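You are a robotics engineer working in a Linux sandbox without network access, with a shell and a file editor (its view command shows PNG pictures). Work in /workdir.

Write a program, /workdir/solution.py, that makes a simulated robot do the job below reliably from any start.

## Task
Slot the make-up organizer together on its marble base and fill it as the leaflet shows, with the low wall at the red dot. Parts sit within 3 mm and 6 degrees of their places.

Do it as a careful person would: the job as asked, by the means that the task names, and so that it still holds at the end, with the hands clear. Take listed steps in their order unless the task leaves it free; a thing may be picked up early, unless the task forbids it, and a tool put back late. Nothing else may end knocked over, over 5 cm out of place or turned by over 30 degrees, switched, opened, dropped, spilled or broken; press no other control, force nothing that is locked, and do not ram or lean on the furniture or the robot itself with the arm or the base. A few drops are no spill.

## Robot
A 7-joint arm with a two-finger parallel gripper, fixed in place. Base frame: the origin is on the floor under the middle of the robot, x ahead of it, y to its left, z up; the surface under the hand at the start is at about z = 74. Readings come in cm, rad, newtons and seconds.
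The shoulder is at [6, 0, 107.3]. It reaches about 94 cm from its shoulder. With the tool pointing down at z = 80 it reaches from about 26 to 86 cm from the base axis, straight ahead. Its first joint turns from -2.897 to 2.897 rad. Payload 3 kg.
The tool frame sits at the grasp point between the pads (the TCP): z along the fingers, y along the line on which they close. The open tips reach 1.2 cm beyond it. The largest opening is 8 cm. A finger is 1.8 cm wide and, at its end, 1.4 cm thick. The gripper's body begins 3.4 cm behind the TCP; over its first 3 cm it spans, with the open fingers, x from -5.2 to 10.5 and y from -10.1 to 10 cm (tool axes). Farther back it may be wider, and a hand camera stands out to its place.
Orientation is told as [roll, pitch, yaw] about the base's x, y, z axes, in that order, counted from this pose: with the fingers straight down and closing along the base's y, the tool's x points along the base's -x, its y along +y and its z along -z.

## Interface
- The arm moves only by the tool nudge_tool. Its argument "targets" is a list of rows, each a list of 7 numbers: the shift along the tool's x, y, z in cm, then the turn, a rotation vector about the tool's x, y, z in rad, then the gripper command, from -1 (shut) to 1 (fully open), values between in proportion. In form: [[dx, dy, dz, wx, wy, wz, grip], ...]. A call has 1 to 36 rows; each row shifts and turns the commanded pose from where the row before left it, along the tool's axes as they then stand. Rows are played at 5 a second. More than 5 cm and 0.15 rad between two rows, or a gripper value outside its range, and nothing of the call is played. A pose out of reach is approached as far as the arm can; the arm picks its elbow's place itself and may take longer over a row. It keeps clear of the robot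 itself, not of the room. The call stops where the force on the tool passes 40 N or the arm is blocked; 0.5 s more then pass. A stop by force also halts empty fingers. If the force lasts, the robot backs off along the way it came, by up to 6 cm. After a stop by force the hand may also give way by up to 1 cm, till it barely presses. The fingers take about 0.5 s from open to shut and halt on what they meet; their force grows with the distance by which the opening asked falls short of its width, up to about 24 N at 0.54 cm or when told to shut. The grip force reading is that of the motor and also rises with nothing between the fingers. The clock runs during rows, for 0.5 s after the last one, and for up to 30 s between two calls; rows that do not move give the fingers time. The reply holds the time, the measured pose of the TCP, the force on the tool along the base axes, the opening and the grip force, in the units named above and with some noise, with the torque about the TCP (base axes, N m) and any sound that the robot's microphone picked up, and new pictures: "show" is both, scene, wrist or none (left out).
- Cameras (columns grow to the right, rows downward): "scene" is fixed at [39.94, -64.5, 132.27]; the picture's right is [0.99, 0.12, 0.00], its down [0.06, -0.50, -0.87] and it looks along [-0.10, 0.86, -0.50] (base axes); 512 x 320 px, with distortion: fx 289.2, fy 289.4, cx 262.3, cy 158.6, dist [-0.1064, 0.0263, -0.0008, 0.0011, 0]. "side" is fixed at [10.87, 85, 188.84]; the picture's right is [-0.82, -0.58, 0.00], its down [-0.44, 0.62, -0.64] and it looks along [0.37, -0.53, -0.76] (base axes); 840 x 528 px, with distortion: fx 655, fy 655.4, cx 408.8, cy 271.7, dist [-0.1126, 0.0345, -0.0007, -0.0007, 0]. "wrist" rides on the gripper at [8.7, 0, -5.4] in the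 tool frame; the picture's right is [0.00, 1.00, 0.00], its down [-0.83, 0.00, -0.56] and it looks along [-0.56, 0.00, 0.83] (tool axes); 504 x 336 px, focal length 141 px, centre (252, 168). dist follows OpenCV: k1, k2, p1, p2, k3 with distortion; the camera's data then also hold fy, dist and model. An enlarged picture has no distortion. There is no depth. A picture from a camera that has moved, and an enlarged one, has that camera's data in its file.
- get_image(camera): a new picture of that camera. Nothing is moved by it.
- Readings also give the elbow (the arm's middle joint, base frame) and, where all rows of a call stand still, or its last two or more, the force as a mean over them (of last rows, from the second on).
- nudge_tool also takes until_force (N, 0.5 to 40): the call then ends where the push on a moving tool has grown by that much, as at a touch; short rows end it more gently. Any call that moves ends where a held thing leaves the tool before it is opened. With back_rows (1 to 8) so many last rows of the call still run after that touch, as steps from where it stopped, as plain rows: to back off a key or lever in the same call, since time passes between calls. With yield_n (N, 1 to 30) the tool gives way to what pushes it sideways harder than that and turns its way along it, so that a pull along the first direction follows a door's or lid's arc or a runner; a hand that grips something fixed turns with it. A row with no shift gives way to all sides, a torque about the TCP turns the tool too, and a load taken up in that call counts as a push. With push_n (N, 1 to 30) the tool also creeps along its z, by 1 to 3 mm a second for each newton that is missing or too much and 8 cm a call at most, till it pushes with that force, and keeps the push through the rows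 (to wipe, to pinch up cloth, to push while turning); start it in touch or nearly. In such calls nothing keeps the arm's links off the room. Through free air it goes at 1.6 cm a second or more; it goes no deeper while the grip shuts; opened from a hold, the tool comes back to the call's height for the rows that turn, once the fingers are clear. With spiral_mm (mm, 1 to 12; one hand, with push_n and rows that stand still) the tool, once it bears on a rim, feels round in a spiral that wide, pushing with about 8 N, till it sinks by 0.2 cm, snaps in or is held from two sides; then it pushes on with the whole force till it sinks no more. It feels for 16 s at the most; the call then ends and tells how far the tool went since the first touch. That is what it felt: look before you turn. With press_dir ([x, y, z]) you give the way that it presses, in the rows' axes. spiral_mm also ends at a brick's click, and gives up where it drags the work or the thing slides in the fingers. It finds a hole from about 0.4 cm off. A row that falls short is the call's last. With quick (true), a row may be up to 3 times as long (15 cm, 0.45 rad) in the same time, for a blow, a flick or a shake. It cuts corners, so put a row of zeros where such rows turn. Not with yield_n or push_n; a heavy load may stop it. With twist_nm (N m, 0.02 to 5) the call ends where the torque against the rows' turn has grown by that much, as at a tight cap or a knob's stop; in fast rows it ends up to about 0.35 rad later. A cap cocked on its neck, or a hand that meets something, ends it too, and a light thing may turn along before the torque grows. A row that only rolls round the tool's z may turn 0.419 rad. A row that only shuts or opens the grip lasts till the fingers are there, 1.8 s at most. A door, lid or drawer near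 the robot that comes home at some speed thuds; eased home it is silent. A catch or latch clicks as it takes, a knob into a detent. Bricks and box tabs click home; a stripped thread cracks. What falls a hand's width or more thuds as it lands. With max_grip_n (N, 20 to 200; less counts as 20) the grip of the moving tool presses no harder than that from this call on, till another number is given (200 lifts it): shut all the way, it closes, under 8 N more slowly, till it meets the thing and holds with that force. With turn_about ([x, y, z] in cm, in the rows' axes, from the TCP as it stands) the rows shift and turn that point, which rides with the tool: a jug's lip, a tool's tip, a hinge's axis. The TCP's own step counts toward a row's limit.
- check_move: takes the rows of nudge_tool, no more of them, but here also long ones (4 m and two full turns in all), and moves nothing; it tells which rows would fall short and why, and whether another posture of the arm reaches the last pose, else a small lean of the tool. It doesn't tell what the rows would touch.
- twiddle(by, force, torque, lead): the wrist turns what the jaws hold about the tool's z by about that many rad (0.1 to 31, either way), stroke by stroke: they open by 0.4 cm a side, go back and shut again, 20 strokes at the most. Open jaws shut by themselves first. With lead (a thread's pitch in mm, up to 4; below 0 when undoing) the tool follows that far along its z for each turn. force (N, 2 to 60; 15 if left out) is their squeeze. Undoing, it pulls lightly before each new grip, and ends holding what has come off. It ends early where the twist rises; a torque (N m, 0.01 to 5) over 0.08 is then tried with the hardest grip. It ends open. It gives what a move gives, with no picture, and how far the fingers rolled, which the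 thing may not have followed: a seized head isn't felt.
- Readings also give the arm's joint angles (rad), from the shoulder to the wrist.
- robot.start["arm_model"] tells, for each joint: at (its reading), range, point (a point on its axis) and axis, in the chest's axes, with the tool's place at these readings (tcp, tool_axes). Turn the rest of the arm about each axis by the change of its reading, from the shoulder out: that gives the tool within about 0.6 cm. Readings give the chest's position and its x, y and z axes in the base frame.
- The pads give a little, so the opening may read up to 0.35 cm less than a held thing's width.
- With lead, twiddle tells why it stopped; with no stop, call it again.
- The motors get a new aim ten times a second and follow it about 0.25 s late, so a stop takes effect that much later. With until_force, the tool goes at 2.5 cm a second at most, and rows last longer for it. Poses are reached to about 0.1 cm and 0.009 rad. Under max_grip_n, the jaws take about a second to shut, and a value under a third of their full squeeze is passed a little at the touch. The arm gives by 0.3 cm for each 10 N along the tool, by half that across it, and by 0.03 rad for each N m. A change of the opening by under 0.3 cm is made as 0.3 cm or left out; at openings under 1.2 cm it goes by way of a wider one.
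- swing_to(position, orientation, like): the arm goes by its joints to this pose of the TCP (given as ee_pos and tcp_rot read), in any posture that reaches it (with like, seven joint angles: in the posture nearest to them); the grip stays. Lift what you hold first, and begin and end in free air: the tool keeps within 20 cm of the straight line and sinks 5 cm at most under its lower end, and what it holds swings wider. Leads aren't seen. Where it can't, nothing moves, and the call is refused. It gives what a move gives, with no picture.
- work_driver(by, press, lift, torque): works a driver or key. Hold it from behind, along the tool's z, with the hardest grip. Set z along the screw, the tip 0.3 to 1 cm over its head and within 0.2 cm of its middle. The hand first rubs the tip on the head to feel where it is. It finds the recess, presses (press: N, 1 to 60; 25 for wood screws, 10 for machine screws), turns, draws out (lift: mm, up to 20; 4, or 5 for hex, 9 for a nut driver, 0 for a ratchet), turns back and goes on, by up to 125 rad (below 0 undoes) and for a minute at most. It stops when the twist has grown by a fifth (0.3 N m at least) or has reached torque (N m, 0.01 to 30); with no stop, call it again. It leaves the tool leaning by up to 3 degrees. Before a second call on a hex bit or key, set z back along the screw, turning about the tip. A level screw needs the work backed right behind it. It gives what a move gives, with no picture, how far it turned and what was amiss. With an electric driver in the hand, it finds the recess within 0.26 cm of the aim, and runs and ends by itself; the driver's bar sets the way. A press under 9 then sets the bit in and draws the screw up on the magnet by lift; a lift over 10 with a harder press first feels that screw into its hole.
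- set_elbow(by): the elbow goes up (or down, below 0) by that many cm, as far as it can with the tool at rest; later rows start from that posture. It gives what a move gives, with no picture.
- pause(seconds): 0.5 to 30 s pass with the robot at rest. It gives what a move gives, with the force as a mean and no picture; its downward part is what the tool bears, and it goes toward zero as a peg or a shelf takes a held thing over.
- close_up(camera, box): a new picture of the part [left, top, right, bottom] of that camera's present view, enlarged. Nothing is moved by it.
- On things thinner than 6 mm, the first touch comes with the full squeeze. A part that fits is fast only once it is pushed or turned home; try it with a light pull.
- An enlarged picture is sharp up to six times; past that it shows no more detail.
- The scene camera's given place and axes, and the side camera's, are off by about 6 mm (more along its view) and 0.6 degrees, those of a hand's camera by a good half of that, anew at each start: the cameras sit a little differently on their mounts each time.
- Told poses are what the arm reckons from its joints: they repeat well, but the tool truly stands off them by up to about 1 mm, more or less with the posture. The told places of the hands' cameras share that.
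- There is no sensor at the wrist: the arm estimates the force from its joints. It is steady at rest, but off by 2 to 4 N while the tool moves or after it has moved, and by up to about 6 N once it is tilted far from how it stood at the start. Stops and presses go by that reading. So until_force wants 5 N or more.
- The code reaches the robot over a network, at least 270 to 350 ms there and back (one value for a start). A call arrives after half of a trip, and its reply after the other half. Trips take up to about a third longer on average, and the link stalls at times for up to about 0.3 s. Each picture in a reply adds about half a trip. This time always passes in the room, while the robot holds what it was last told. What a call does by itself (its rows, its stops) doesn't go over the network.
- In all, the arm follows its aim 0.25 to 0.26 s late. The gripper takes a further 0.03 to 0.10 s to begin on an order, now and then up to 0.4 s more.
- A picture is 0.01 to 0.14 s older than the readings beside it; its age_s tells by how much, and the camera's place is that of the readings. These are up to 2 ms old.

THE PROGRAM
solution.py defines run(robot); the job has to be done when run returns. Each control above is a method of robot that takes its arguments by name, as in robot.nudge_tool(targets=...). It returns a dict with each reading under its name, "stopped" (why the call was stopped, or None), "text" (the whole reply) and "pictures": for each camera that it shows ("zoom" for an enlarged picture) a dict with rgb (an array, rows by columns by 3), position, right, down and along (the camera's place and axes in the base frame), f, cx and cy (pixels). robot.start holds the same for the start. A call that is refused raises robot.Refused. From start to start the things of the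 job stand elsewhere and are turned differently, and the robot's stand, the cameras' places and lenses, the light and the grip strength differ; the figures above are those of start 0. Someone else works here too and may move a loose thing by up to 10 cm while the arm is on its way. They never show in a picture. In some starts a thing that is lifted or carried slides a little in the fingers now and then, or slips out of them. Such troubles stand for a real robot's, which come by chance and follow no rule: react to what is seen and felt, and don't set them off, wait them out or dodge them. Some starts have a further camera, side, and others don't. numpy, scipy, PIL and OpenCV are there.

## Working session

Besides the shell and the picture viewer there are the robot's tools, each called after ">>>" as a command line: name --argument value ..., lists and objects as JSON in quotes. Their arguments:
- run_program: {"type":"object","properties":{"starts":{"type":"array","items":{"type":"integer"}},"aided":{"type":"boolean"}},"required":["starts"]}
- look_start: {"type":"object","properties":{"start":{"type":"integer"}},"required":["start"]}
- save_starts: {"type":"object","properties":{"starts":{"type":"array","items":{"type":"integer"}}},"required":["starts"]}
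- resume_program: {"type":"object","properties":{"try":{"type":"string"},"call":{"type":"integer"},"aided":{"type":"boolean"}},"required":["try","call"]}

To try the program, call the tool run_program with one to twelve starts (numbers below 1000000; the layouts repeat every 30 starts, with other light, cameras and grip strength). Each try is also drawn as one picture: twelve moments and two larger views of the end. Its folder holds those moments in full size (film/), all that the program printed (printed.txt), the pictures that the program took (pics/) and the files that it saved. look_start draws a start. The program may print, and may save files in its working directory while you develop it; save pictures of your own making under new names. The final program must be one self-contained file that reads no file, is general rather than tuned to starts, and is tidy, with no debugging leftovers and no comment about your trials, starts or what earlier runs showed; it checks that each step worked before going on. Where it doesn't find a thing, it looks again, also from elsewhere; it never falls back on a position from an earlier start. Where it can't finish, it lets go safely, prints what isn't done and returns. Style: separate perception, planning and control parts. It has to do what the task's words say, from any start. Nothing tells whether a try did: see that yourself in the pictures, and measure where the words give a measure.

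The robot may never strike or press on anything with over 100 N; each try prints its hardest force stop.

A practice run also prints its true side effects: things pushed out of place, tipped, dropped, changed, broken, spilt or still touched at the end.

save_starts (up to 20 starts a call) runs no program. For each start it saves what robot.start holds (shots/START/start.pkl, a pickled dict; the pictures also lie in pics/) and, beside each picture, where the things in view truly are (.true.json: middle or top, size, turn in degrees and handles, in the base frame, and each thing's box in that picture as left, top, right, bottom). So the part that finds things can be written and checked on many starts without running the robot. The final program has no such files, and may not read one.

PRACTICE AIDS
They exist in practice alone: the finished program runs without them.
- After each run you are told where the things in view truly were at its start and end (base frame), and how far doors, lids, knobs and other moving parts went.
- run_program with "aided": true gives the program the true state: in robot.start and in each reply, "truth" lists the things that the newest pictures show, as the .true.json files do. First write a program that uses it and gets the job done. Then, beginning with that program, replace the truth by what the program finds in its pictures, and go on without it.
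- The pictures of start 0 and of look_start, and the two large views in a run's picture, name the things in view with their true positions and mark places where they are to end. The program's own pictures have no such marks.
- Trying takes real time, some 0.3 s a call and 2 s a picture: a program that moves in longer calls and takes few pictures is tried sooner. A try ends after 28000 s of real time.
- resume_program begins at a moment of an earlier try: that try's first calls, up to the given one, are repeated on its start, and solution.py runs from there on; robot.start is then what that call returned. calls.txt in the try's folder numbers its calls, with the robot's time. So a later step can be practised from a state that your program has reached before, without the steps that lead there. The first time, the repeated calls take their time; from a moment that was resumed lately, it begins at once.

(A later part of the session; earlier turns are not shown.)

View /workdir/pics/a.png

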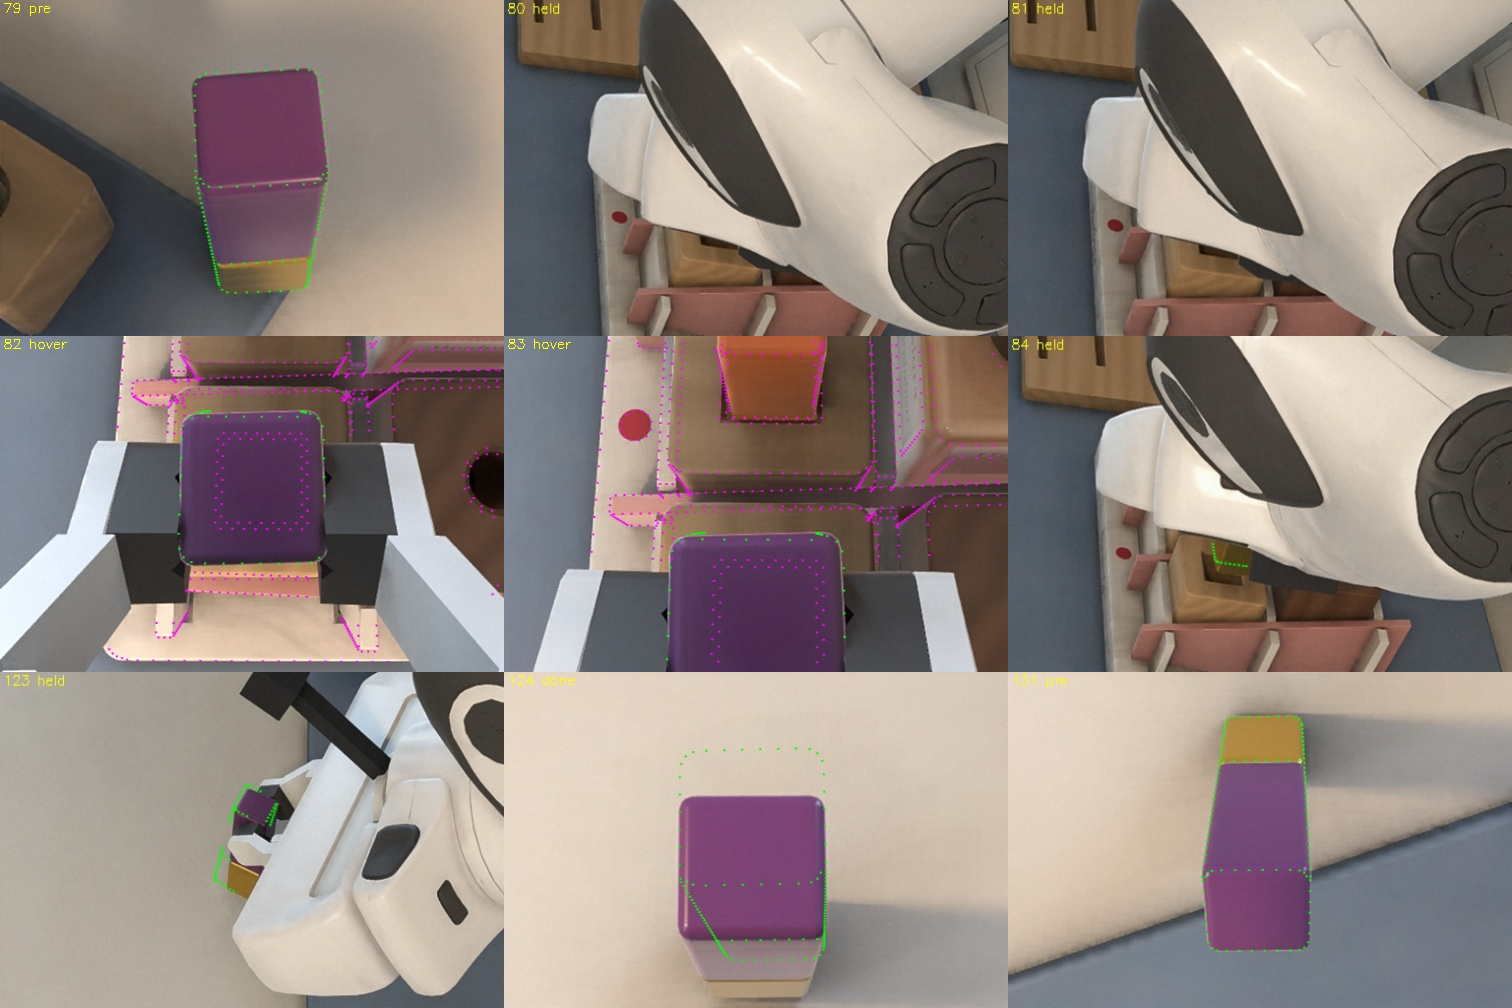

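```bash
cd /workdir; cat dev/p60_plan.py
```

```text
# ======================================================================================
# Planning: grasps, places and moves of the parts
# ======================================================================================

@dataclass
class Goal:
    """A pose of a part, the way up that frees it, and from how high it may be let go."""
    pose: np.ndarray
    lift: float = 2.5
    drop: float = 0.0
    cost: float = 0.0
    actual: np.ndarray = None  # where the part is, if the closing fingers are to turn it first


@dataclass
class Dock:
    """A pose at which a part is taken or left, and the ways there with and without it."""
    tool: np.ndarray
    bare: np.ndarray
    laden: np.ndarray
    posture: np.ndarray
    opening: float
    cost: float
    goal: Goal


@dataclass
class Move:
    part: Part
    grasp: Grasp
    take: Dock
    leave: Dock
    step: Step = None  # none where the part is only put down elsewhere


@dataclass
class Push:
    """A straight stroke of the fingertips against a part, and where it should leave the part."""
    part: Part
    start: np.ndarray
    end: np.ndarray
    posture: np.ndarray
    result: np.ndarray
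    cost: float


class Planner(Router):
    """Decides how the next part is to be taken, moved and left."""

    LEAVING_GAPS = (0.4, 0.8, 1.25)  # beside the open pads, the best first
    PUSH_OPENING = 1.0

    @staticmethod
    def crowding(poses, opening, obstacles, held=False):
        """The cost of the hand's nearness to the obstacles at these poses.

        A plan keeps some room in reserve, which may be used up once the part is held.
        """
        fingers = finger_boxes(opening).along(poses).gap(obstacles, 0.8)
        if fingers < (-0.1 if held else 0.1):
            return np.inf
        body = (HAND_BODY + HAND_CAMERA).along(poses).gap(obstacles, 1.6)
        if body < (0.05 if held else 0.35):
            return np.inf
        return 2 * shortfall(fingers, 0.8) + 3 * shortfall(body, 1.6)

    def dock(self, part, grasp, goal, obstacles, gaps):
        """The best way to have the hand at a part's pose; gaps are those beside the open pads."""
        tool, held = shifted(goal.pose, Z * goal.drop) @ grasp.tool, grasp.held
        laden = shifted(tool, Z * (goal.lift - goal.drop))
        if not (self.arm.may_reach(tool) and np.isfinite(
                self.crowding([tool], grasp.width + 2 * min(gaps), obstacles, held))):
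            return None
        posture, cost = self.posture(tool, obstacles)
        if posture is None or not self.follows(laden, posture, obstacles):
            return None
        cost += self.crowding(poses_between(tool, laden, 1.0), grasp.width, obstacles, held)
        own = part.kind.shape.boxes.at(goal.pose if goal.actual is None else goal.actual)
        body, best = HAND_BODY + HAND_CAMERA, None
        body_room = min(0.3, body.at(tool).gap(own) - 0.05) if held else 0.3
        for (rank, gap), (extra, way) in itertools.product(
                enumerate(gaps), ((0, -tool[:3, 2]), (0.4, unit(Z - tool[:3, 2])), (0.8, Z))):
            if best is not None and best.cost < cost + extra + 0.7 * rank:
                continue
            opening, bare = min(grasp.width + 2 * gap, 8.0), shifted(tool, 7 * way)
            path = [tool] + poses_between(tool, bare, 1.2)
            total = cost + extra + 0.7 * rank + self.crowding(path, opening, obstacles, held)
            if (total < (best.cost if best else np.inf)
                    and body.along(path).gap(own) > body_room
                    and finger_boxes(opening).along(path).gap(own) > (0.1 if held else 0.25)
                    and finger_boxes(opening).at(bare).gap(own) > 0.8
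                    and self.follows(bare, posture, obstacles)):
                best = Dock(tool, bare, laden, posture, opening, total, goal)
        return best

    @staticmethod
    def options(part, grasp, goals, symmetries):
        """The goals in all their turns that could suit a grasp, the likeliest first."""
        if not goals:
            return []
        poses = np.array([goal.pose for goal in goals])[:, None] @ symmetries
        leans = np.arccos(np.clip(-poses[..., 2, :3] @ grasp.tool[:3, 2], -1, 1))
        steepest = math.radians(100 if part.kind.flat else 72)
        turned = [replace(goals[i], pose=poses[i, k], cost=goals[i].cost + 2 * leans[i, k] ** 2)
                  for i, k in zip(*np.nonzero(leans < steepest))]
        return sorted(turned, key=lambda goal: goal.cost)

    def best_dock(self, part, grasp, options, obstacles, gaps, limit=np.inf):
        best = None
        for goal in options:
            if goal.cost >= limit:
                break
            dock = self.dock(part, grasp, goal, obstacles, gaps)
            if dock is not None and dock.cost + goal.cost < limit:
                dock.cost += goal.cost
                best, limit = dock, dock.cost
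        return best

    def release(self, part, grasp, goals, symmetries=np.eye(4)[None]):
        """The best dock at which to leave a part that is held so."""
        return self.best_dock(part, grasp, self.options(part, grasp, goals, symmetries),
                              self.scene.obstacles(part), self.LEAVING_GAPS)

    def freeing_lift(self, part):
        """How far a part has to go up to be clear of what is around it."""
        around, lift = self.scene.obstacles(part), 1.3
        while lift < 7 and part.boxes.at(pose(Z * lift)).gap(around) < 0.2:
            lift += 0.4
        return lift + 1.2

    @staticmethod
    def rough_sources(part, grasp, lift):
        """The poses to which the closing fingers could turn a part, about the level of the pads."""
        T, pivot = part.pose, apply(part.pose, Z * grasp.tool[2, 3])
        if grasp.edgewise:
            axis, costs = T[:3, 1], {angle: 8 * angle for angle in (0.15, 0.3)}
            pivot = apply(T, grasp.tool[:3, 3])
        elif part.kind.flat:
            axis, costs = T[:3, 0], {angle: 12 * angle for angle in (0.07, 0.14, 0.21, 0.33, 0.45)}
        else:
            # A pad that stops short of a corner squeezes the part away like a pip.
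            ahead = max(np.cross(grasp.tool[:3, 1], (T @ part.kind.symmetries)[:, 2, :3]),
                        key=np.linalg.norm)
            to_end = (part.kind.shape.size @ np.abs(ahead) / 2
                      - abs(apply(grasp.tool, 0.3 * Z) @ ahead))
            axis, costs = Z, {}
            for angle in (0.17, 0.35, 0.52, 0.68):
                corner = grasp.width / 2 * math.sin(angle) - to_end * math.cos(angle)
                if corner < 0.5:
                    costs[angle] = 3 * angle + 8 * max(corner, 0)
        return [Goal(turned_about(T, pivot, axis * sign * angle), lift, cost=cost, actual=T)
                for angle, cost in costs.items() for sign in (1, -1)]

    def transfer(self, part, goals, ignoring=(), rough=False):
        """The grasp and the two docks that best bring a part to one of the goals."""
        kind, obstacles = part.kind, self.scene.obstacles(part, *ignoring)
        if kind.flat:
            gaps = (0.6, 0.4, 0.9, 1.2) if rough else (0.6, 0.4)
        else:
            gaps = (1.6, 1.1) if rough else (1.1, 0.6, 0.35)
        lift, candidates = self.freeing_lift(part), []
        for grasp in kind.grasps:
            sources = self.rough_sources(part, grasp, lift) if rough else [Goal(part.pose, lift)]
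            here = [goal for goal in self.options(part, grasp, sources, kind.symmetries)
                    if self.arm.may_reach(goal.pose @ grasp.tool)]
            there = here and self.options(part, grasp, goals, kind.symmetries)
            if there:
                candidates.append((grasp.cost + here[0].cost + there[0].cost, grasp, here, there))
        best, limit = None, np.inf
        for bound, grasp, here, there in sorted(candidates, key=lambda item: item[0]):
            if bound + 0.5 >= limit:
                break
            take = self.best_dock(part, grasp, here, obstacles, gaps,
                                  limit - grasp.cost - there[0].cost)
            leave = take and self.best_dock(part, grasp, there, obstacles, self.LEAVING_GAPS,
                                            limit - grasp.cost - take.cost)
            if leave:
                best, limit = Move(part, grasp, take, leave), grasp.cost + take.cost + leave.cost
        return best

    @staticmethod
    def seat_goals(step, seat):
        """A holder's cell leaves no room for fingers, so it may slide down the last bit."""
        drops = (0, 0.6, 1.0, 1.4, 1.9) if step.kind.hollow else (0,)
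        return [Goal(seat, step.depth + 1.2, drop, 1.2 * drop) for drop in drops]

    def seating(self, part, step, ignoring=()):
        goals = self.seat_goals(step, self.scene.seat(step))
        move = self.transfer(part, goals, ignoring)
        if move is None and part.kind.flat:
            move = self.transfer(part, goals, ignoring, rough=True)
        return move and replace(move, step=step)

    def shifting(self, part, ignoring=()):
        """A move that leaves a part on a free spot: standing if it can, else lying."""
        for standing, rough in ((True, False), (True, True), (False, False), (False, True)):
            move = self.transfer(part, self.rest_goals(part, standing), ignoring, rough)
            if move:
                return move
        return None

    def stroke(self, part, result, tip, way, bearing, obstacles):
        """The best push along a way that ends with the fingertips at a point."""
        best, hand = None, hand_boxes(self.PUSH_OPENING)
        for quarter, lean in itertools.product(range(4), (0, 0.4, -0.4, 0.8, -0.8)):
            R = turn(Z * (bearing + quarter * math.pi / 2)) @ TOOL_DOWN @ turn(Y * lean)
            end = pose(tip - 1.2 * R[:, 2] + 0.9 * abs(math.sin(lean)) * Z, R)
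            if hand.at(end).gap(part.kind.shape.boxes.at(result)) > -0.05:
                continue
            line = [shifted(end, -back * way) for back in np.arange(0, 32, 0.5)]
            count = 1 + max(k for k, T in enumerate(line[:-1])
                            if not k or hand.at(T).gap(part.boxes, 0.7) < 0.6)
            start, above = line[count], [shifted(line[count], Z * up) for up in range(1, 8)]
            path = line[:count + 1] + above
            cost = 2 * abs(lean) + self.crowding(path, self.PUSH_OPENING, obstacles)
            if cost < (best.cost if best else np.inf) and hand.along(above).gap(part.boxes) > 0.3:
                posture, comfort = self.posture(start, obstacles)
                if (cost + comfort < (best.cost if best else np.inf)
                        and all(self.follows(T, posture, obstacles) for T in (above[-1], end))):
                    best = Push(part, start, end, posture, result, cost + comfort)
        return best

    def pressing(self, part, step):
        """A push that sends a holder home, if it has stuck on the way down into its cell."""
        seat = nearest_turn(part.kind, self.scene.seat(step), part.pose)
        miss = twist_between(seat, part.pose)
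        if not (part.kind.hollow and np.abs(miss[:2]).max() < 0.6 and 0 < miss[2] < 2.8
                and np.linalg.norm(miss[3:]) < 0.15):
            return None
        return self.stroke(part, seat, apply(seat, Z * (part.kind.height / 2 - 0.1)), -Z,
                           math.atan2(seat[1, 0], seat[0, 0]), self.scene.obstacles(part))

    def grip_room(self, kind, T, obstacles):
        """The least crowding with which a part could be gripped from above."""
        least = np.inf
        for grasp in kind.grasps:
            for tool in T @ kind.symmetries @ grasp.tool:
                if tool[2, 2] < -0.9 and abs(tool[2, 1]) < 0.2 and self.arm.may_reach(tool):
                    least = min(least, self.crowding([tool], min(grasp.width + 2.2, 8), obstacles))
        return least

    def slides(self, part, obstacles):
        """The free straight ways along which a part could slide, with where it would end."""
        kind, T, (low, high) = part.kind, part.pose, self.scene.region()
        longest = T[:3, np.argmax(kind.shape.size * np.hypot(*T[:2, :3]))]
        slim = kind.shape.boxes.grown(-0.3)
        least = min(0.05, slim.at(T).gap(obstacles))
        for angle in np.r_[np.arange(12) * math.tau / 12, 0.2, -0.2, 2.94, -2.94]:
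            way = turn(Z * angle) @ unit(longest * [1, 1, 0])
            climb = Z * np.clip(longest[2] * math.cos(angle), 0, 0.15)
            for length in (4, 8, 13, 18):
                swept = slim.along([shifted(T, s * (way + climb) + 0.2 * Z)
                                    for s in range(1, length)])
                result = self.scene.settled(kind, shifted(T, length * way))
                margin = np.minimum(result[:3, 3] - low, high - result[:3, 3])[:2].min()
                if swept.gap(obstacles) < least or margin < 5:
                    break
                yield way, result, 0.1 * length + abs(math.sin(2 * angle))

    def shoving(self, part):
        """A level push that takes a part to where it can be gripped, or else towards open space."""
        obstacles, hopes, centre = self.scene.obstacles(part), [], part.pose[:3, 3]
        spots = np.array([spot for spot, _ in self.free_spots(part, 5)] or [centre])
        for way, result, cost in self.slides(part, obstacles):
            before, after = (np.linalg.norm(spots - point, axis=1).min()
                             for point in (centre, result[:3, 3]))
            crowding = self.grip_room(part.kind, result, obstacles)
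            if np.isfinite(crowding) or after < before - 2:
                hopes.append((cost + min(3 * crowding, 20 + after - before), way, result))
        heights, best, limit = part.boxes.corners()[:, 2], None, np.inf
        for (cost, way, result), level in itertools.product(
                sorted(hopes, key=lambda hope: hope[0]), (0.3, 0.8, 1.6)):
            if cost + level < limit and heights.min() + level < heights.max():
                behind = next(back for back in np.arange(0.5, 20, 0.25)
                              if part.boxes.distance(centre - back * way) > 0.5)
                tip = np.r_[result[:2, 3], heights.min() + level] - behind * way
                push = self.stroke(part, result, tip, way, math.atan2(way[1], way[0]), obstacles)
                if push and cost + level + push.cost < limit:
                    best, limit = push, cost + level + push.cost
        return best

    def in_the_way(self, other, move):
        for dock in (move.take, move.leave):
            path = [dock.tool] + poses_between(dock.tool, dock.bare, 1.2) + [dock.laden]
            if (self.crowding(path, dock.opening, other.boxes) > 2.5
                    or self.arm_gaps(dock.posture[None], other.boxes)[0] < 2):
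                return True
        return False

    def next_move(self, step, *later):
        """The next move towards a step: it may first bring the part nearer or clear the way."""
        loose, seat = self.scene.loose(), self.scene.seat(step)
        way_in = step.kind.shape.boxes.along([shifted(seat, Z * lift) for lift in (0, 2, 4, 6)])
        astray = sorted((part for part in loose if part.boxes.gap(way_in) < 0.05),
                        key=lambda part: part.kind is step.kind)
        parts = astray or sorted((part for part in loose if part.kind is step.kind),
                                 key=lambda part: (part.troubles, np.hypot(*part.pose[:2, 3])))
        awkward = [part for part in parts if not part.handy]
        if len(astray) > 1 or astray and astray[0].kind is not step.kind:
            parts, awkward = [], astray

        def moves(ignoring):
            return filter(None, itertools.chain(
                (self.seating(part, step, ignoring) for part in parts),
                (self.shifting(part, ignoring) for part in awkward)))

        presses = (self.pressing(part, step) for part in parts if part.troubles % 2 == 0)
        move = next(filter(None, itertools.chain(presses, moves([]))), None)
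        if move:
            return move
        movable = [part for part in self.scene.parts if part.step in (None, *later)
                   and not part.kind.flat and not self.scene.locked(part)]
        for hope in moves(movable):
            blockers = [part for part in movable
                        if part is not hope.part and self.in_the_way(part, hope)]
            LOG('  blockers', [part.kind.name for part in blockers])  #DEV
            for part in sorted(blockers, key=lambda part: np.hypot(*part.pose[:2, 3])):
                move = self.shifting(part)
                if move:
                    return move
        return next(filter(None, map(self.shoving, parts or awkward)), None)

    def free_spots(self, part, radius, count=3):
        """Roomy, level places on the table or the mat, within easy reach."""
        low, high = self.scene.region()
        ticks = [np.arange(a + radius + 3, b - radius - 3, 2.0) for a, b in zip(low[:2], high[:2])]
        grid = np.stack(np.meshgrid(*ticks, [0]), -1).reshape(-1, 3)
        grid[:, 2] = self.scene.floor(grid)
        ring = np.c_[circle(radius + 1.5, count=8), np.zeros(8)]
        level = (self.scene.floor(grid[:, None] + ring) == grid[:, 2:]).all(1)
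        things = self.scene.obstacles(part)
        room = things.only(things.tops > self.scene.table + MAT_HEIGHT + 0.3).distance(grid + 2 * Z)
        cost = (6 * shortfall(room, radius + 12) + (np.hypot(*grid[:, :2].T) - 55) ** 2 / 200
                + np.linalg.norm(grid - part.pose[:3, 3], axis=1) / 80
                + 4 * shortfall(np.minimum(grid - low, high - grid)[:, :2].min(1), 22)
                + 8 * shortfall(np.linalg.norm(grid - self.scene.base[:3, 3], axis=1), 32))
        cost[~level | (room < radius + 2.5)] = np.inf
        spots = []
        while len(spots) < count and np.isfinite(cost.min()):
            spots.append((grid[cost.argmin()], cost.min()))
            cost[np.linalg.norm(grid - spots[-1][0], axis=1) < 10] = np.inf
        return spots

    def rest_goals(self, part, standing):
        """Poses in which a part can be left on the table, to be taken anew."""
        kind = part.kind
        if standing and kind.flat:
            return self.slot_goals(part)
        if standing and kind.round:
            return []
        stance = pose(Z * kind.height / 2) if standing else kind.lying
        radius = 0.7 * kind.shape.size[0] if standing else 0.55 * kind.shape.size.max()
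        return [Goal(pose(spot, turn(Z * (math.atan2(spot[1], spot[0]) + yaw))) @ stance, cost=cost)
                for spot, cost in self.free_spots(part, radius)
                for yaw in np.arange(2 if standing else 8) * math.pi / 4]

    def slot_goals(self, part):
        """The ways in which a wall can stand in a free slot of the rack: upright or on its end."""
        shape, others, goals = part.kind.shape, self.scene.others(part), []
        length, _, height = shape.size
        for (floor, room), yaw in itertools.product(self.scene.slots, (0, math.pi)):
            stances = [(pose([x * (room - height - 2), 0, length / 2], turn(Y * math.pi / 2)), 4)
                       for x in (0, 0.5, -0.5)]
            for stance, cost in stances + [(pose(Z * height / 2), 0)] * bool(room >= length):
                T = floor @ pose(rotation=turn(Z * yaw)) @ stance
                if shape.boxes.at(T).gap(others) > 0.5:
                    goals.append(Goal(T, GROOVE_DEPTH + 1.2, cost=cost))
        return goals

    def hanging_goals(self, part):
        """Poses in which a part just touches the table, tilted as it is now or a little less."""
        goals, R = [], part.pose[:3, :3]
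        for (spot, cost), yaw, lean in itertools.product(
                self.free_spots(part, 0.55 * part.kind.shape.size.max()),
                np.arange(8) * math.pi / 4, (0 * X, X, -X, Y, -Y)):
            turned = pose(rotation=turn(0.4 * lean) @ turn(Z * yaw) @ R)
            lowest = part.kind.shape.boxes.at(turned).corners()[:, 2].min()
            goals.append(Goal(shifted(turned, spot - Z * lowest), cost=cost + 3 * lean @ lean))
        return goals
```

```bash
cd /workdir; export OMP_NUM_THREADS=1; cat dev/t47.py; python3 dev/t47.py lipstick | tail -50; grep -n "def fit_held" -A60 dev/p4*.py | head -90
```

```text
import glob,re,sys
for f in sorted(glob.glob('/workdir/runs/02[12]_start*/log.txt')+glob.glob('/workdir/runs/018_start*/log.txt')):
    L=open(f).read().split('\n'); cur=None
    for l in L:
        if ' == ' in l:
            if cur and cur[1]: print(f.split('/')[-2][-8:],cur[0],cur[1][:2],cur[2])
            cur=None
            if sys.argv[1] in l and 'to seat' in l: cur=[l.split()[2]+' '+re.sub(r'\s+',' ',l[l.index('pad'):]),[],[]]
        elif cur and 'held firm' in l: m=re.search(r'firm (\S+) .* slid (\S+)',l); cur[1].append((float(m[1]),float(m[2])))
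        elif cur and 'short' in l and 'stopped' not in l: cur[2].append(float(l.split()[2]))
    if cur and cur[1]: print(f.split('/')[-2][-8:],cur[0],cur[1][:2],cur[2])
start205 red pad [0. 0. 2.9] tilts 3 0 cost 0.0 0.0 [(21.3, 21.0)] [-0.04]
start205 orange pad [-0.877 0. 2.715] tilts 22 68 cost 1.5 4.1 [(21.5, 21.3)] [-0.02]
start206 red pad [-0.078 0. 1.89 ] tilts 15 15 cost 0.7 0.1 [(22.9, 22.7)] [0.02]
start206 orange pad [0. 0. 2.9] tilts 0 0 cost 0.2 0.1 [(26.9, 27.3)] [-0.03]
start206 purple pad [0. 0. 2.9] tilts 1 0 cost 0.0 0.1 [(24.5, 25.0)] [-0.0]
start207 red pad [0. 0. 2.9] tilts 0 0 cost 0.0 0.0 [(23.2, 25.5)] [0.0]
start207 orange pad [0. 0. 2.9] tilts 0 0 cost 0.0 0.1 [(20.8, 21.8)] [0.03]
start207 purple pad [0. 0. 2.9] tilts 1 0 cost 0.0 0.1 [(21.3, 22.6)] [-0.02]
start208 red pad [0. 0. 2.9] tilts 0 0 cost 0.0 0.0 [(23.8, 26.1)] [0.0]
start208 orange pad [0. 0. 2.9] tilts 0 0 cost 0.0 0.1 [(22.2, 22.3)] [0.05]
start208 purple pad [0.078 0. 2.89 ] tilts 15 15 cost 0.5 0.3 [(24.3, 24.2)] [-0.01]
start209 red pad [0.078 0. 2.89 ] tilts 15 15 cost 0.4 0.1 [(26.3, 26.5)] [-0.3]
start209 orange pad [0. 0. 2.9] tilts 1 0 cost 0.0 0.1 [(23.1, 25.1)] [-0.3]
start209 purple pad [-0.812 0. 2.812] tilts 46 45 cost 1.9 2.4 [(17.3, 18.4)] [-0.3]
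start210 red pad [0. 0. 2.9] tilts 1 0 cost 0.0 0.0 [(21.7, 22.8)] [-0.06]
start210 orange pad [0.039 0. 2.897] tilts 7 7 cost 0.4 0.2 [(22.1, 22.1)] [-0.3]
start210 purple pad [0. 0. 2.9] tilts 1 0 cost 0.0 0.1 [(21.7, 21.5)] [0.08]
start211 red pad [0. 0. 2.9] tilts 1 0 cost 0.0 0.0 [(22.5, 23.1)] [-0.3]
start211 orange pad [0. 0. 2.9] tilts 0 0 cost 0.0 0.1 [(20.9, 22.7)] [0.02]
start211 purple pad [0. 0. 2.9] tilts 1 0 cost 0.0 0.1 [(23.8, 23.2)] [0.01]
start212 red pad [0. 0. 2.9] tilts 1 0 cost 0.0 0.0 [(15.3, 15.5)] [0.0]
start212 orange pad [0. 0. 2.9] tilts 1 0 cost 0.0 0.1 [(17.4, 17.3)] [-0.01]
start212 purple pad [-0.86 0. 2.75] tilts 30 60 cost 1.9 3.3 [(20.8, 23.2)] [0.07]
start213 red pad [0.039 0. 2.897] tilts 7 7 cost 0.4 0.0 [(24.4, 24.6)] [-0.04]
start213 orange pad [0.877 0. 2.715] tilts 23 68 cost 1.6 4.2 [(13.8, 13.9)] [0.13]
start213 purple pad [0. 0. 2.9] tilts 0 0 cost 0.0 0.1 [(24.4, 25.5)] [0.02]
start214 red pad [0. 0. 2.9] tilts 0 0 cost 0.0 0.0 [(21.0, 21.3)] [-0.3]
start214 orange pad [-0.812 0. 2.812] tilts 46 45 cost 2.5 2.5 [(12.8, 14.3)] [0.08]
start214 purple pad [0.115 0. 2.877] tilts 22 23 cost 0.6 0.5 [(13.8, 15.1)] [0.01]
start215 red pad [-0.75 0. 1.86] tilts 31 30 cost 1.0 0.7 [(17.3, 17.3)] [-0.08]
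start215 orange pad [0. 0. 2.9] tilts 0 0 cost 0.0 0.1 [(19.3, 19.7)] [-0.08]
start215 purple pad [0. 0. 2.9] tilts 2 0 cost 0.0 0.1 [(20.8, 21.7)] [-0.3]
start216 red pad [0. 0. 2.9] tilts 0 0 cost 0.0 0.0 [(20.4, 21.2)] [-0.04]
start216 orange pad [0. 0. 2.9] tilts 0 0 cost 0.0 0.1 [(20.7, 20.9)] [0.11]
start216 purple pad [0. 0. 2.9] tilts 1 0 cost 0.0 0.1 [(20.6, 21.4)] [-0.3]
start217 red pad [0. 0. 2.9] tilts 0 0 cost 0.0 0.0 [(21.9, 22.8)] [-0.03]
start217 orange pad [0.078 0. 2.89 ] tilts 14 15 cost 0.4 0.3 [(20.8, 21.9)] [0.03]
start217 purple pad [0. 0. 2.9] tilts 1 0 cost 0.0 0.1 [(24.3, 25.0)] [-0.04]
start218 red pad [0. 0. 2.9] tilts 0 0 cost 0.0 0.0 [(18.7, 18.3)] [-0.04]
start218 orange pad [0.039 0. 2.897] tilts 8 7 cost 0.2 0.2 [(23.7, 24.0)] [-0.1]
start218 purple pad [0. 0. 2.9] tilts 0 0 cost 0.0 0.1 [(18.8, 19.3)] [0.15]
start219 red pad [0. 0. 2.9] tilts 0 0 cost 0.0 0.0 [(16.6, 16.9)] [0.02]
start219 orange pad [0. 0. 2.9] tilts 1 0 cost 0.0 0.1 [(20.1, 21.0)] [-0.3]
start219 purple pad [0.039 0. 2.897] tilts 7 7 cost 0.2 0.2 [(25.7, 26.8)] [-0.03]
start220 red pad [0. 0. 2.9] tilts 1 0 cost 0.0 0.0 [(19.2, 22.7)] [-0.01]
start220 orange pad [0. 0. 2.9] tilts 1 0 cost 0.0 0.1 [(19.4, 19.6)] [-0.5]
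start220 purple pad [0. 0. 2.9] tilts 0 0 cost 0.0 0.1 [(24.0, 24.4)] [-0.02]
start221 red pad [0. 0. 2.9] tilts 1 0 cost 0.0 0.0 [(27.1, 27.8)] [0.02]
start221 orange pad [0. 0. 2.9] tilts 1 0 cost 0.0 0.1 [(26.6, 26.6)] [0.09]
start221 purple pad [0. 0. 2.9] tilts 0 0 cost 0.2 0.1 [(24.4, 25.0)] [0.14]
dev/p45_site.py:90:def fit_held(kind, T, tool, near, far, cover):
dev/p45_site.py-91-    """Fits a part that should be at T between the fingers, but may have slid or swung there."""
dev/p45_site.py-92-    def fit(start, play, reaches):
dev/p45_site.py-93-        sigmas = [play, 0.08, play, wobble, 0.12 * play, wobble]
dev/p45_site.py-94-        return fit_in_two(kind, start, near, far, expectation(sigmas, tool[:3, :3]), reaches, cover)
dev/p45_site.py-95-
dev/p45_site.py-96-    wobble = 0.05 if Grasp(inverse(T) @ tool, 0).edgewise else 0.006
dev/p45_site.py-97-    firm, firm_evidence = fit(T, 0.1, [0.25, 0.15, 0.08, 0.05, 0.03])
dev/p45_site.py-98-    down = unit(-tool[2, :3] * [1, 0, 1])
dev/p45_site.py-99-    slips = [pose(sink * down + aside * np.cross(Y, down), turn(Y * swing))
dev/p45_site.py-100-             for sink, aside, swing in itertools.product(
dev/p45_site.py-101-                 (0, 0.7, 1.4, 2.1), (-0.45, 0.45), (-0.36, -0.22, -0.08, 0.08, 0.22, 0.36))]
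dev/p45_site.py-102-    rough = sorted((fit(tool @ slip @ inverse(tool) @ T, 0.4, [0.45, 0.3, 0.15]) for slip in slips),
dev/p45_site.py-103-                   key=lambda item: -item[1])
dev/p45_site.py-104-    slid, evidence = max((fit(start, 0.3, [0.15, 0.08, 0.05, 0.03]) for start, _ in rough[:3]),
dev/p45_site.py-105-                         key=lambda item: item[1])
dev/p45_site.py-106-    LOG('  held firm %.1f' % firm_evidence, twist_between(inverse(tool) @ T, inverse(tool) @ firm)[[0, 1, 2, 4]], 'slid %.1f' % evidence, twist_between(inverse(tool) @ T, inverse(tool) @ slid)[[0, 1, 2, 4]])  #DEV
dev/p45_site.py-107-    return slid if evidence > firm_evidence + 3 + 0.1 * abs(firm_evidence) else firm
dev/p45_site.py-108-
dev/p45_site.py-109-
dev/p45_site.py-110-def clear_views(part, views, cover, least=0.4):
dev/p45_site.py-111-    """The views that show at least this share of what the part turns towards them."""
dev/p45_site.py-112-    def shown(view):
dev/p45_site.py-113-        points = apply(part.pose, part.kind.skin.points)
dev/p45_site.py-114-        facing = ((view.eye - points) * (part.kind.skin.normals @ part.pose[:3, :3].T)).sum(1) > 0
dev/p45_site.py-115-        points = points[facing]
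dev/p45_site.py-116-        return (view.contains(view.project(points)[0])
dev/p45_site.py-117-                & ~(cover + view.robot).hide(points, view.eye)).mean()
dev/p45_site.py-118-
dev/p45_site.py-119-    return [view for view in views if shown(view) >= least]
dev/p45_site.py-120-
dev/p45_site.py-121-
dev/p45_site.py-122-def seems_gone(part, view, cover):
dev/p45_site.py-123-    """Whether a view from close by lacks a part's colours where they should show."""
dev/p45_site.py-124-    share, area = part.kind.skin.share(part.pose, [view], cover)
dev/p45_site.py-125-    return (not part.kind.flat and np.linalg.norm(part.pose[:3, 3] - view.eye) < 40
dev/p45_site.py-126-            and share < 0.25 and area > 4 and bool(clear_views(part, [view], cover, 0.6)))
```

```bash
cd /workdir; cat dev/p25_kit.py
```

```text
# ======================================================================================
# The kit: sorts of parts, ways to hold them, and the leaflet's steps
# ======================================================================================

@dataclass
class Grasp:
    tool: np.ndarray  # the tool's pose in the part's frame
    width: float
    cost: float = 0.0
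    held: bool = False  # whether it is the grasp that the hand has now

    @property
    def edgewise(self):
        """Whether the fingertips pinch a wall by its top and bottom edges."""
        return abs(self.tool[2, 1]) > 0.7


class Kind:
    """A sort of part. Each spot to hold it by is a closing axis, a pad centre, a width, a cost."""

    def __init__(self, name, shape, turns, spots, sunk=0.0):
        self.name, self.shape, self.height = name, shape, shape.size[2]
        self.sunk = sunk  # how deep it may stand in the furniture
        self.flat, self.round = shape.size[1] == WALL, turns > 4
        self.hollow = "hole" in shape.colours
        self.symmetries = np.array([pose(rotation=turn(Z * math.tau * k / turns))
                                    for k in range(turns)])
        self.facings = (0, math.pi) if turns == 1 else (0,)  # the half turns that look different
        self.lying = pose(Z * shape.size[1] / 2, turn(X * math.pi / 2))
        self.skin = Skin(shape)
        self.grasps = []
        for (axis, pad, width, cost), roll in itertools.product(spots, range(48)):
            ahead = turn(axis * roll * math.tau / 48) @ (X if axis[2] else -Z)
            tool = pose(pad - 0.3 * ahead, np.c_[np.cross(axis, ahead), axis, ahead])
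            if (HAND_BODY + HAND_CAMERA).at(tool).gap(shape.boxes) > 0.35:
                self.grasps.append(Grasp(tool, width, cost))


def edge_grasps(spans):
    """Ways to pinch a wall that lies on its face, across spans from its bottom to its top."""
    grasps = []
    for (x, bottom, top), face, axis, lean in itertools.product(
            spans, (Y, -Y), (Z, -Z), (0, 0.25, -0.25, 0.5, -0.5)):
        ahead = turn(Z * lean) @ -face
        over = 0.15 + 1.2 * math.cos(lean) + 0.9 * math.sin(abs(lean))
        tool = pose([x, 0, (bottom + top) / 2] + face * over,
                    np.c_[np.cross(axis, ahead), axis, ahead])
        grasps.append(Grasp(tool, top - bottom, 4 + 0.1 * abs(x) + 8 * abs(lean)))
    return grasps


def white_wall(name, height):
    spots = [(Y, np.array([x, 0, z]), WALL, 0.12 * abs(x) + cost)
             for x in (0, 4.2, -4.2, 5.5, -5.5, 6.8, -6.8, 8.3, -8.3)
             for z, cost in ((height / 2 - 1, 0), (height / 2 - 0.5, 0.5), (0.8 - height / 2, 2))]
    kind = Kind(name, white_wall_shape(height), 2, spots, GROOVE_DEPTH)
    kind.grasps += edge_grasps([(x, -height / 2, height / 2) for x in (0, 4.3, -4.3, 6.7, -6.7)])
    return kind


def pink_wall():
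    pads = [(x, 0.2 + x * SLOPE, 0) for x in (-2.75, 2.2, 2.75)]
    pads += [(x, 0.5 + x * SLOPE, 3) for x in (-5.8, -4.2, 0, 4.2, 5.8)]
    pads += [(x, -2.3, 2) for x in (-4, -2.75, -1.5, 1.5, 2.75, 4)]
    spots = [(axis, np.array([x, 0, z]), WALL, 0.15 * abs(x - 1) + cost)
             for axis in (Y, -Y) for x, z, cost in pads]
    kind = Kind("pink wall", pink_wall_shape(), 1, spots, GROOVE_DEPTH)
    kind.grasps += edge_grasps([(x, -3.1, 1.3 + (x + 0.9) * SLOPE) for x in (-3.9, -1.6, 1.6, 3.9)])
    return kind


def block(name, shape, levels):
    """A square part; levels are the heights of the pads over its middle, with their costs."""
    half = shape.size[0] / 2
    sideways = [(0, 0)] + [(sign * max(half - 0.9, 0.6), 0.8) for sign in (1, -1)]
    return Kind(name, shape, 4, [(Y, np.array([x, 0, z]), 2 * half, cost + extra)
                                 for z, cost in levels for x, extra in sideways])


def lipstick(colour):
    return block(f"{colour} lipstick", lipstick_shape(colour),
                 [(2.6, 0), (1.6, 0.2), (0, 1), (-2.6, 2)])


def brush(colour, head_radius):
    spots = [(Y, np.array([x, 0, z]), 1.2, cost + 1.5 * abs(x))
             for z, cost in ((3.0, 0), (1.0, 0.3), (-1.0, 1)) for x in (0, 0.6, -0.6)]
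    kind = Kind(f"{colour} brush", brush_shape(colour, head_radius), 24, spots, 3.0)
    slope = (head_radius - 0.58) / 13.9
    kind.lying = pose(Z * (0.58 + 7.5 * slope), turn(X * (math.pi / 2 - slope)))
    for grasp in kind.grasps:  # the wrist camera should see the handle from the side
        eye = apply(grasp.tool, HAND_CAMERA.centres[0] + 1.4 * Z)
        grasp.cost += 1.2 * max(7.5 - math.hypot(*eye[:2]), 0)
    return kind


@dataclass(eq=False)
class Step:
    kind: Kind
    seat: np.ndarray  # the part's pose in the base's frame
    depth: float  # how far the part goes down from where it first engages
    host: "Step" = None  # the step of the holder that it goes into


def leaflet_steps():
    """The steps in the leaflet's order. Seen from the red dot, +y is to the left."""
    def step(kind, x, y, foot, depth, yaw=0.0):
        return Step(kind, pose([x, y, foot + kind.height / 2], turn(Z * yaw)), depth)

    def filling(kind, host, depth):
        return Step(kind, shifted(host.seat, Z * ((host.kind.height + kind.height) / 2 - depth)),
                    depth, host)

    pink = pink_wall()
    dark = block("dark holder", holder_shape(7.4, "dark", circle(0.66, count=16)),
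                 [(2.9, 0), (3.3, 0.5), (1.8, 0.1), (0.5, 0.5), (-2.4, 1)])
    pale = block("pale holder", holder_shape(5.4, "pale", rectangle(1.06, 1.06)),
                 [(2.0, 0), (2.4, 0.6), (1.0, 0.1), (-1.4, 1)])
    bottle = block("bottle", bottle_shape(),
                   [(2.3, 0), (1.0, 0.3), (-1.0, 0.6), (-2.8, 1.5), (-4.3, 3)])
    bottle.grasps += Kind("cap", bottle.shape, 4, [(Y, Z * 4.3, 2.4, 0.6)]).grasps
    whites = [step(white_wall(name, height), x, 0, -GROOVE_DEPTH, GROOVE_DEPTH, math.pi / 2)
              for name, height, x in (("tall wall", 6.6, PITCH), ("medium wall", 5.2, 0),
                                      ("low wall", 3.8, -PITCH))]
    pinks = [step(pink, 0, y * PITCH, 0, 5.8) for y in (-1.5, -0.5, 0.5, 1.5)]
    back = [step(kind, PITCH / 2, y, 0, 5.8)
            for kind, y in ((dark, PITCH), (dark, -PITCH), (bottle, 0))]
    # The front row keeps a little away from the medium wall, which it meets first.
    front = [step(pale, -PITCH / 2 - 0.05, y, 0, 4.4) for y in (PITCH, -PITCH, 0)]
    lipsticks = [filling(lipstick(colour), front[k], LIPSTICK_HOLE)
                 for colour, k in (("red", 0), ("orange", 2), ("purple", 1))]
    brushes = [filling(brush("teal", 1.4), back[0], BRUSH_HOLE),
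               filling(brush("yellow", 1.1), back[1], BRUSH_HOLE)]
    return whites + pinks + back + front + lipsticks + brushes


class Part:
    def __init__(self, kind, T):
        self.kind, self.pose = kind, T
        self.step = None  # the step that it serves, once it is in the organizer
        self.handy = False  # whether it has been stood on a free spot
        self.vouched = False  # whether a close look has set a doubt about it right
        self.troubles = 0

    @property
    def boxes(self):
        return self.kind.shape.boxes.at(self.pose)


class Scene:
    """What is known of the table: the base, the things that stay, and the parts."""

    def __init__(self, table):
        self.table = table
        self.base_shape, self.base = base_shape(), None
        self.fixtures = {"table": Boxes.spanning([20, -150, table - 5], [150, 150, table])}
        self.parts = []
        self.slots = []  # for each slot of the rack, the pose of its floor and its length

    def furnish(self, T):
        self.table = T[2, 3] - BASE_HEIGHT - MAT_HEIGHT
        self.fixtures.update({name: Boxes.spanning(*corners).at(T)
                              for name, corners in FURNITURE.items()})

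    def obstacles(self, *without):
        boxes = sum(self.fixtures.values(), Boxes())
        if self.base is not None:
            boxes += self.base_shape.boxes.at(self.base)
        return boxes + self.others(*without)

    def others(self, *without):
        return sum((part.boxes for part in self.parts if part not in without), Boxes())

    def floor(self, points):
        """The height of the table or the mat under each point."""
        level = np.asarray(points) * [1, 1, 0] + Z * (self.table + MAT_HEIGHT / 2)
        return self.table + MAT_HEIGHT * (self.fixtures["mat"].distance(level) < 0)

    def settled(self, kind, T):
        """The pose of a part once it has come to lie on its lowest face."""
        axis = 1 if kind.flat else np.argmax(np.abs(T[2, :3]))
        up = T[:3, axis] * np.sign(T[2, axis])
        rotation = turn(unit(np.cross(up, Z)) * math.acos(min(up[2], 1))) @ T[:3, :3]
        boxes = kind.shape.boxes.at(pose(T[:3, 3] * [1, 1, 0], rotation))
        on_rack = self.fixtures["rack"].gap(boxes.at(pose(Z * (self.table + 1.5)))) < 0
        floor = self.fixtures["rack"].tops[0] if on_rack else self.floor(boxes.corners()).max()
        return pose(np.r_[T[:2, 3], floor - boxes.corners()[:, 2].min()], rotation)

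    def region(self, centre=None, radius=np.inf):
        """The corners of the space over the table in which loose parts may be."""
        corners = self.fixtures["table"].corners()
        low, high = corners.min(0) + 1, corners.max(0) - 1
        if centre is not None:
            low, high = np.maximum(low, centre - radius), np.minimum(high, centre + radius)
        return np.r_[low[:2], self.table + 0.8], np.r_[high[:2], self.table + 13]

    def loose(self):
        return [part for part in self.parts if part.step is None]

    def seated(self, step):
        return next((part for part in self.parts if part.step is step), None)

    def open_for(self, step):
        """Whether a step's place is there and empty."""
        return not self.seated(step) and (step.host is None or bool(self.seated(step.host)))

    def assembly(self):
        """The base and what is seated on it, as one shape in the base's frame."""
        shape = base_shape()
        for part in self.parts:
            if part.step:
                shape.join(part.kind.shape, part.step.seat)
        return shape

    def outlines(self):
        """The shapes of all that is known, with their poses."""
        fixed, boxes = Shape([0, 0, 0], 0.5), sum(self.fixtures.values(), Boxes())
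        for centre, axes, (a, b, height) in zip(boxes.centres, boxes.axes, boxes.halves):
            fixed.prism(rectangle(a, b), -height, height, frame=pose(centre, axes))
        return ([(fixed, np.eye(4)), (self.base_shape, self.base)]
                + [(part.kind.shape, part.pose) for part in self.parts])

    def seat(self, step):
        return self.base @ step.seat

    def in_place(self, kind, T, step):
        seat = self.seat(step)
        if kind.round:  # a brush leans in its hole, and its height shows poorly
            return np.abs(T - seat)[:3, 3].max() < 0.9 and tilt_of(T) < 0.11
        miss = inverse(seat) @ nearest_turn(kind, T, seat)
        shift, angles = (0.3, [0.04, 0.021, 0.03]) if kind.flat else (0.5, 0.1)
        return (np.linalg.norm(miss[:3, 3]) < shift
                and (np.abs(turn_vector(miss[:3, :3])) < angles).all())

    def locked(self, part):
        """Whether parts that were put in later keep this one from coming out."""
        later = [other for other in self.parts[self.parts.index(part) + 1:] if other.step]
        if part.step and part.kind.flat:
            return any(not other.kind.flat or other.boxes.gap(part.boxes) < 0 for other in later)
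        return bool(part.step) and any(other.step.host is part.step for other in later)

    def record(self, part, step):
        """Notes a part as seated; the parts are listed in the order in which they went in."""
        self.parts.remove(part)
        self.parts.append(part)
        part.step, part.pose = step, nearest_turn(part.kind, self.seat(step), part.pose)

    def take_stock(self, steps):
        """Counts loose parts as seated that turn out to be in a place of their kind."""
        for step, part in itertools.product(steps, self.loose()):
            if (part.kind is step.kind and not self.seated(step)
                    and self.in_place(part.kind, part.pose, step)):
                self.record(part, step)


def nearest_turn(kind, T, other):
    """The pose of a part that looks the same as T and is turned most like the other one."""
    return max((T @ symmetry for symmetry in kind.symmetries),
               key=lambda turned: (turned[:3, :3] * other[:3, :3]).sum())
```

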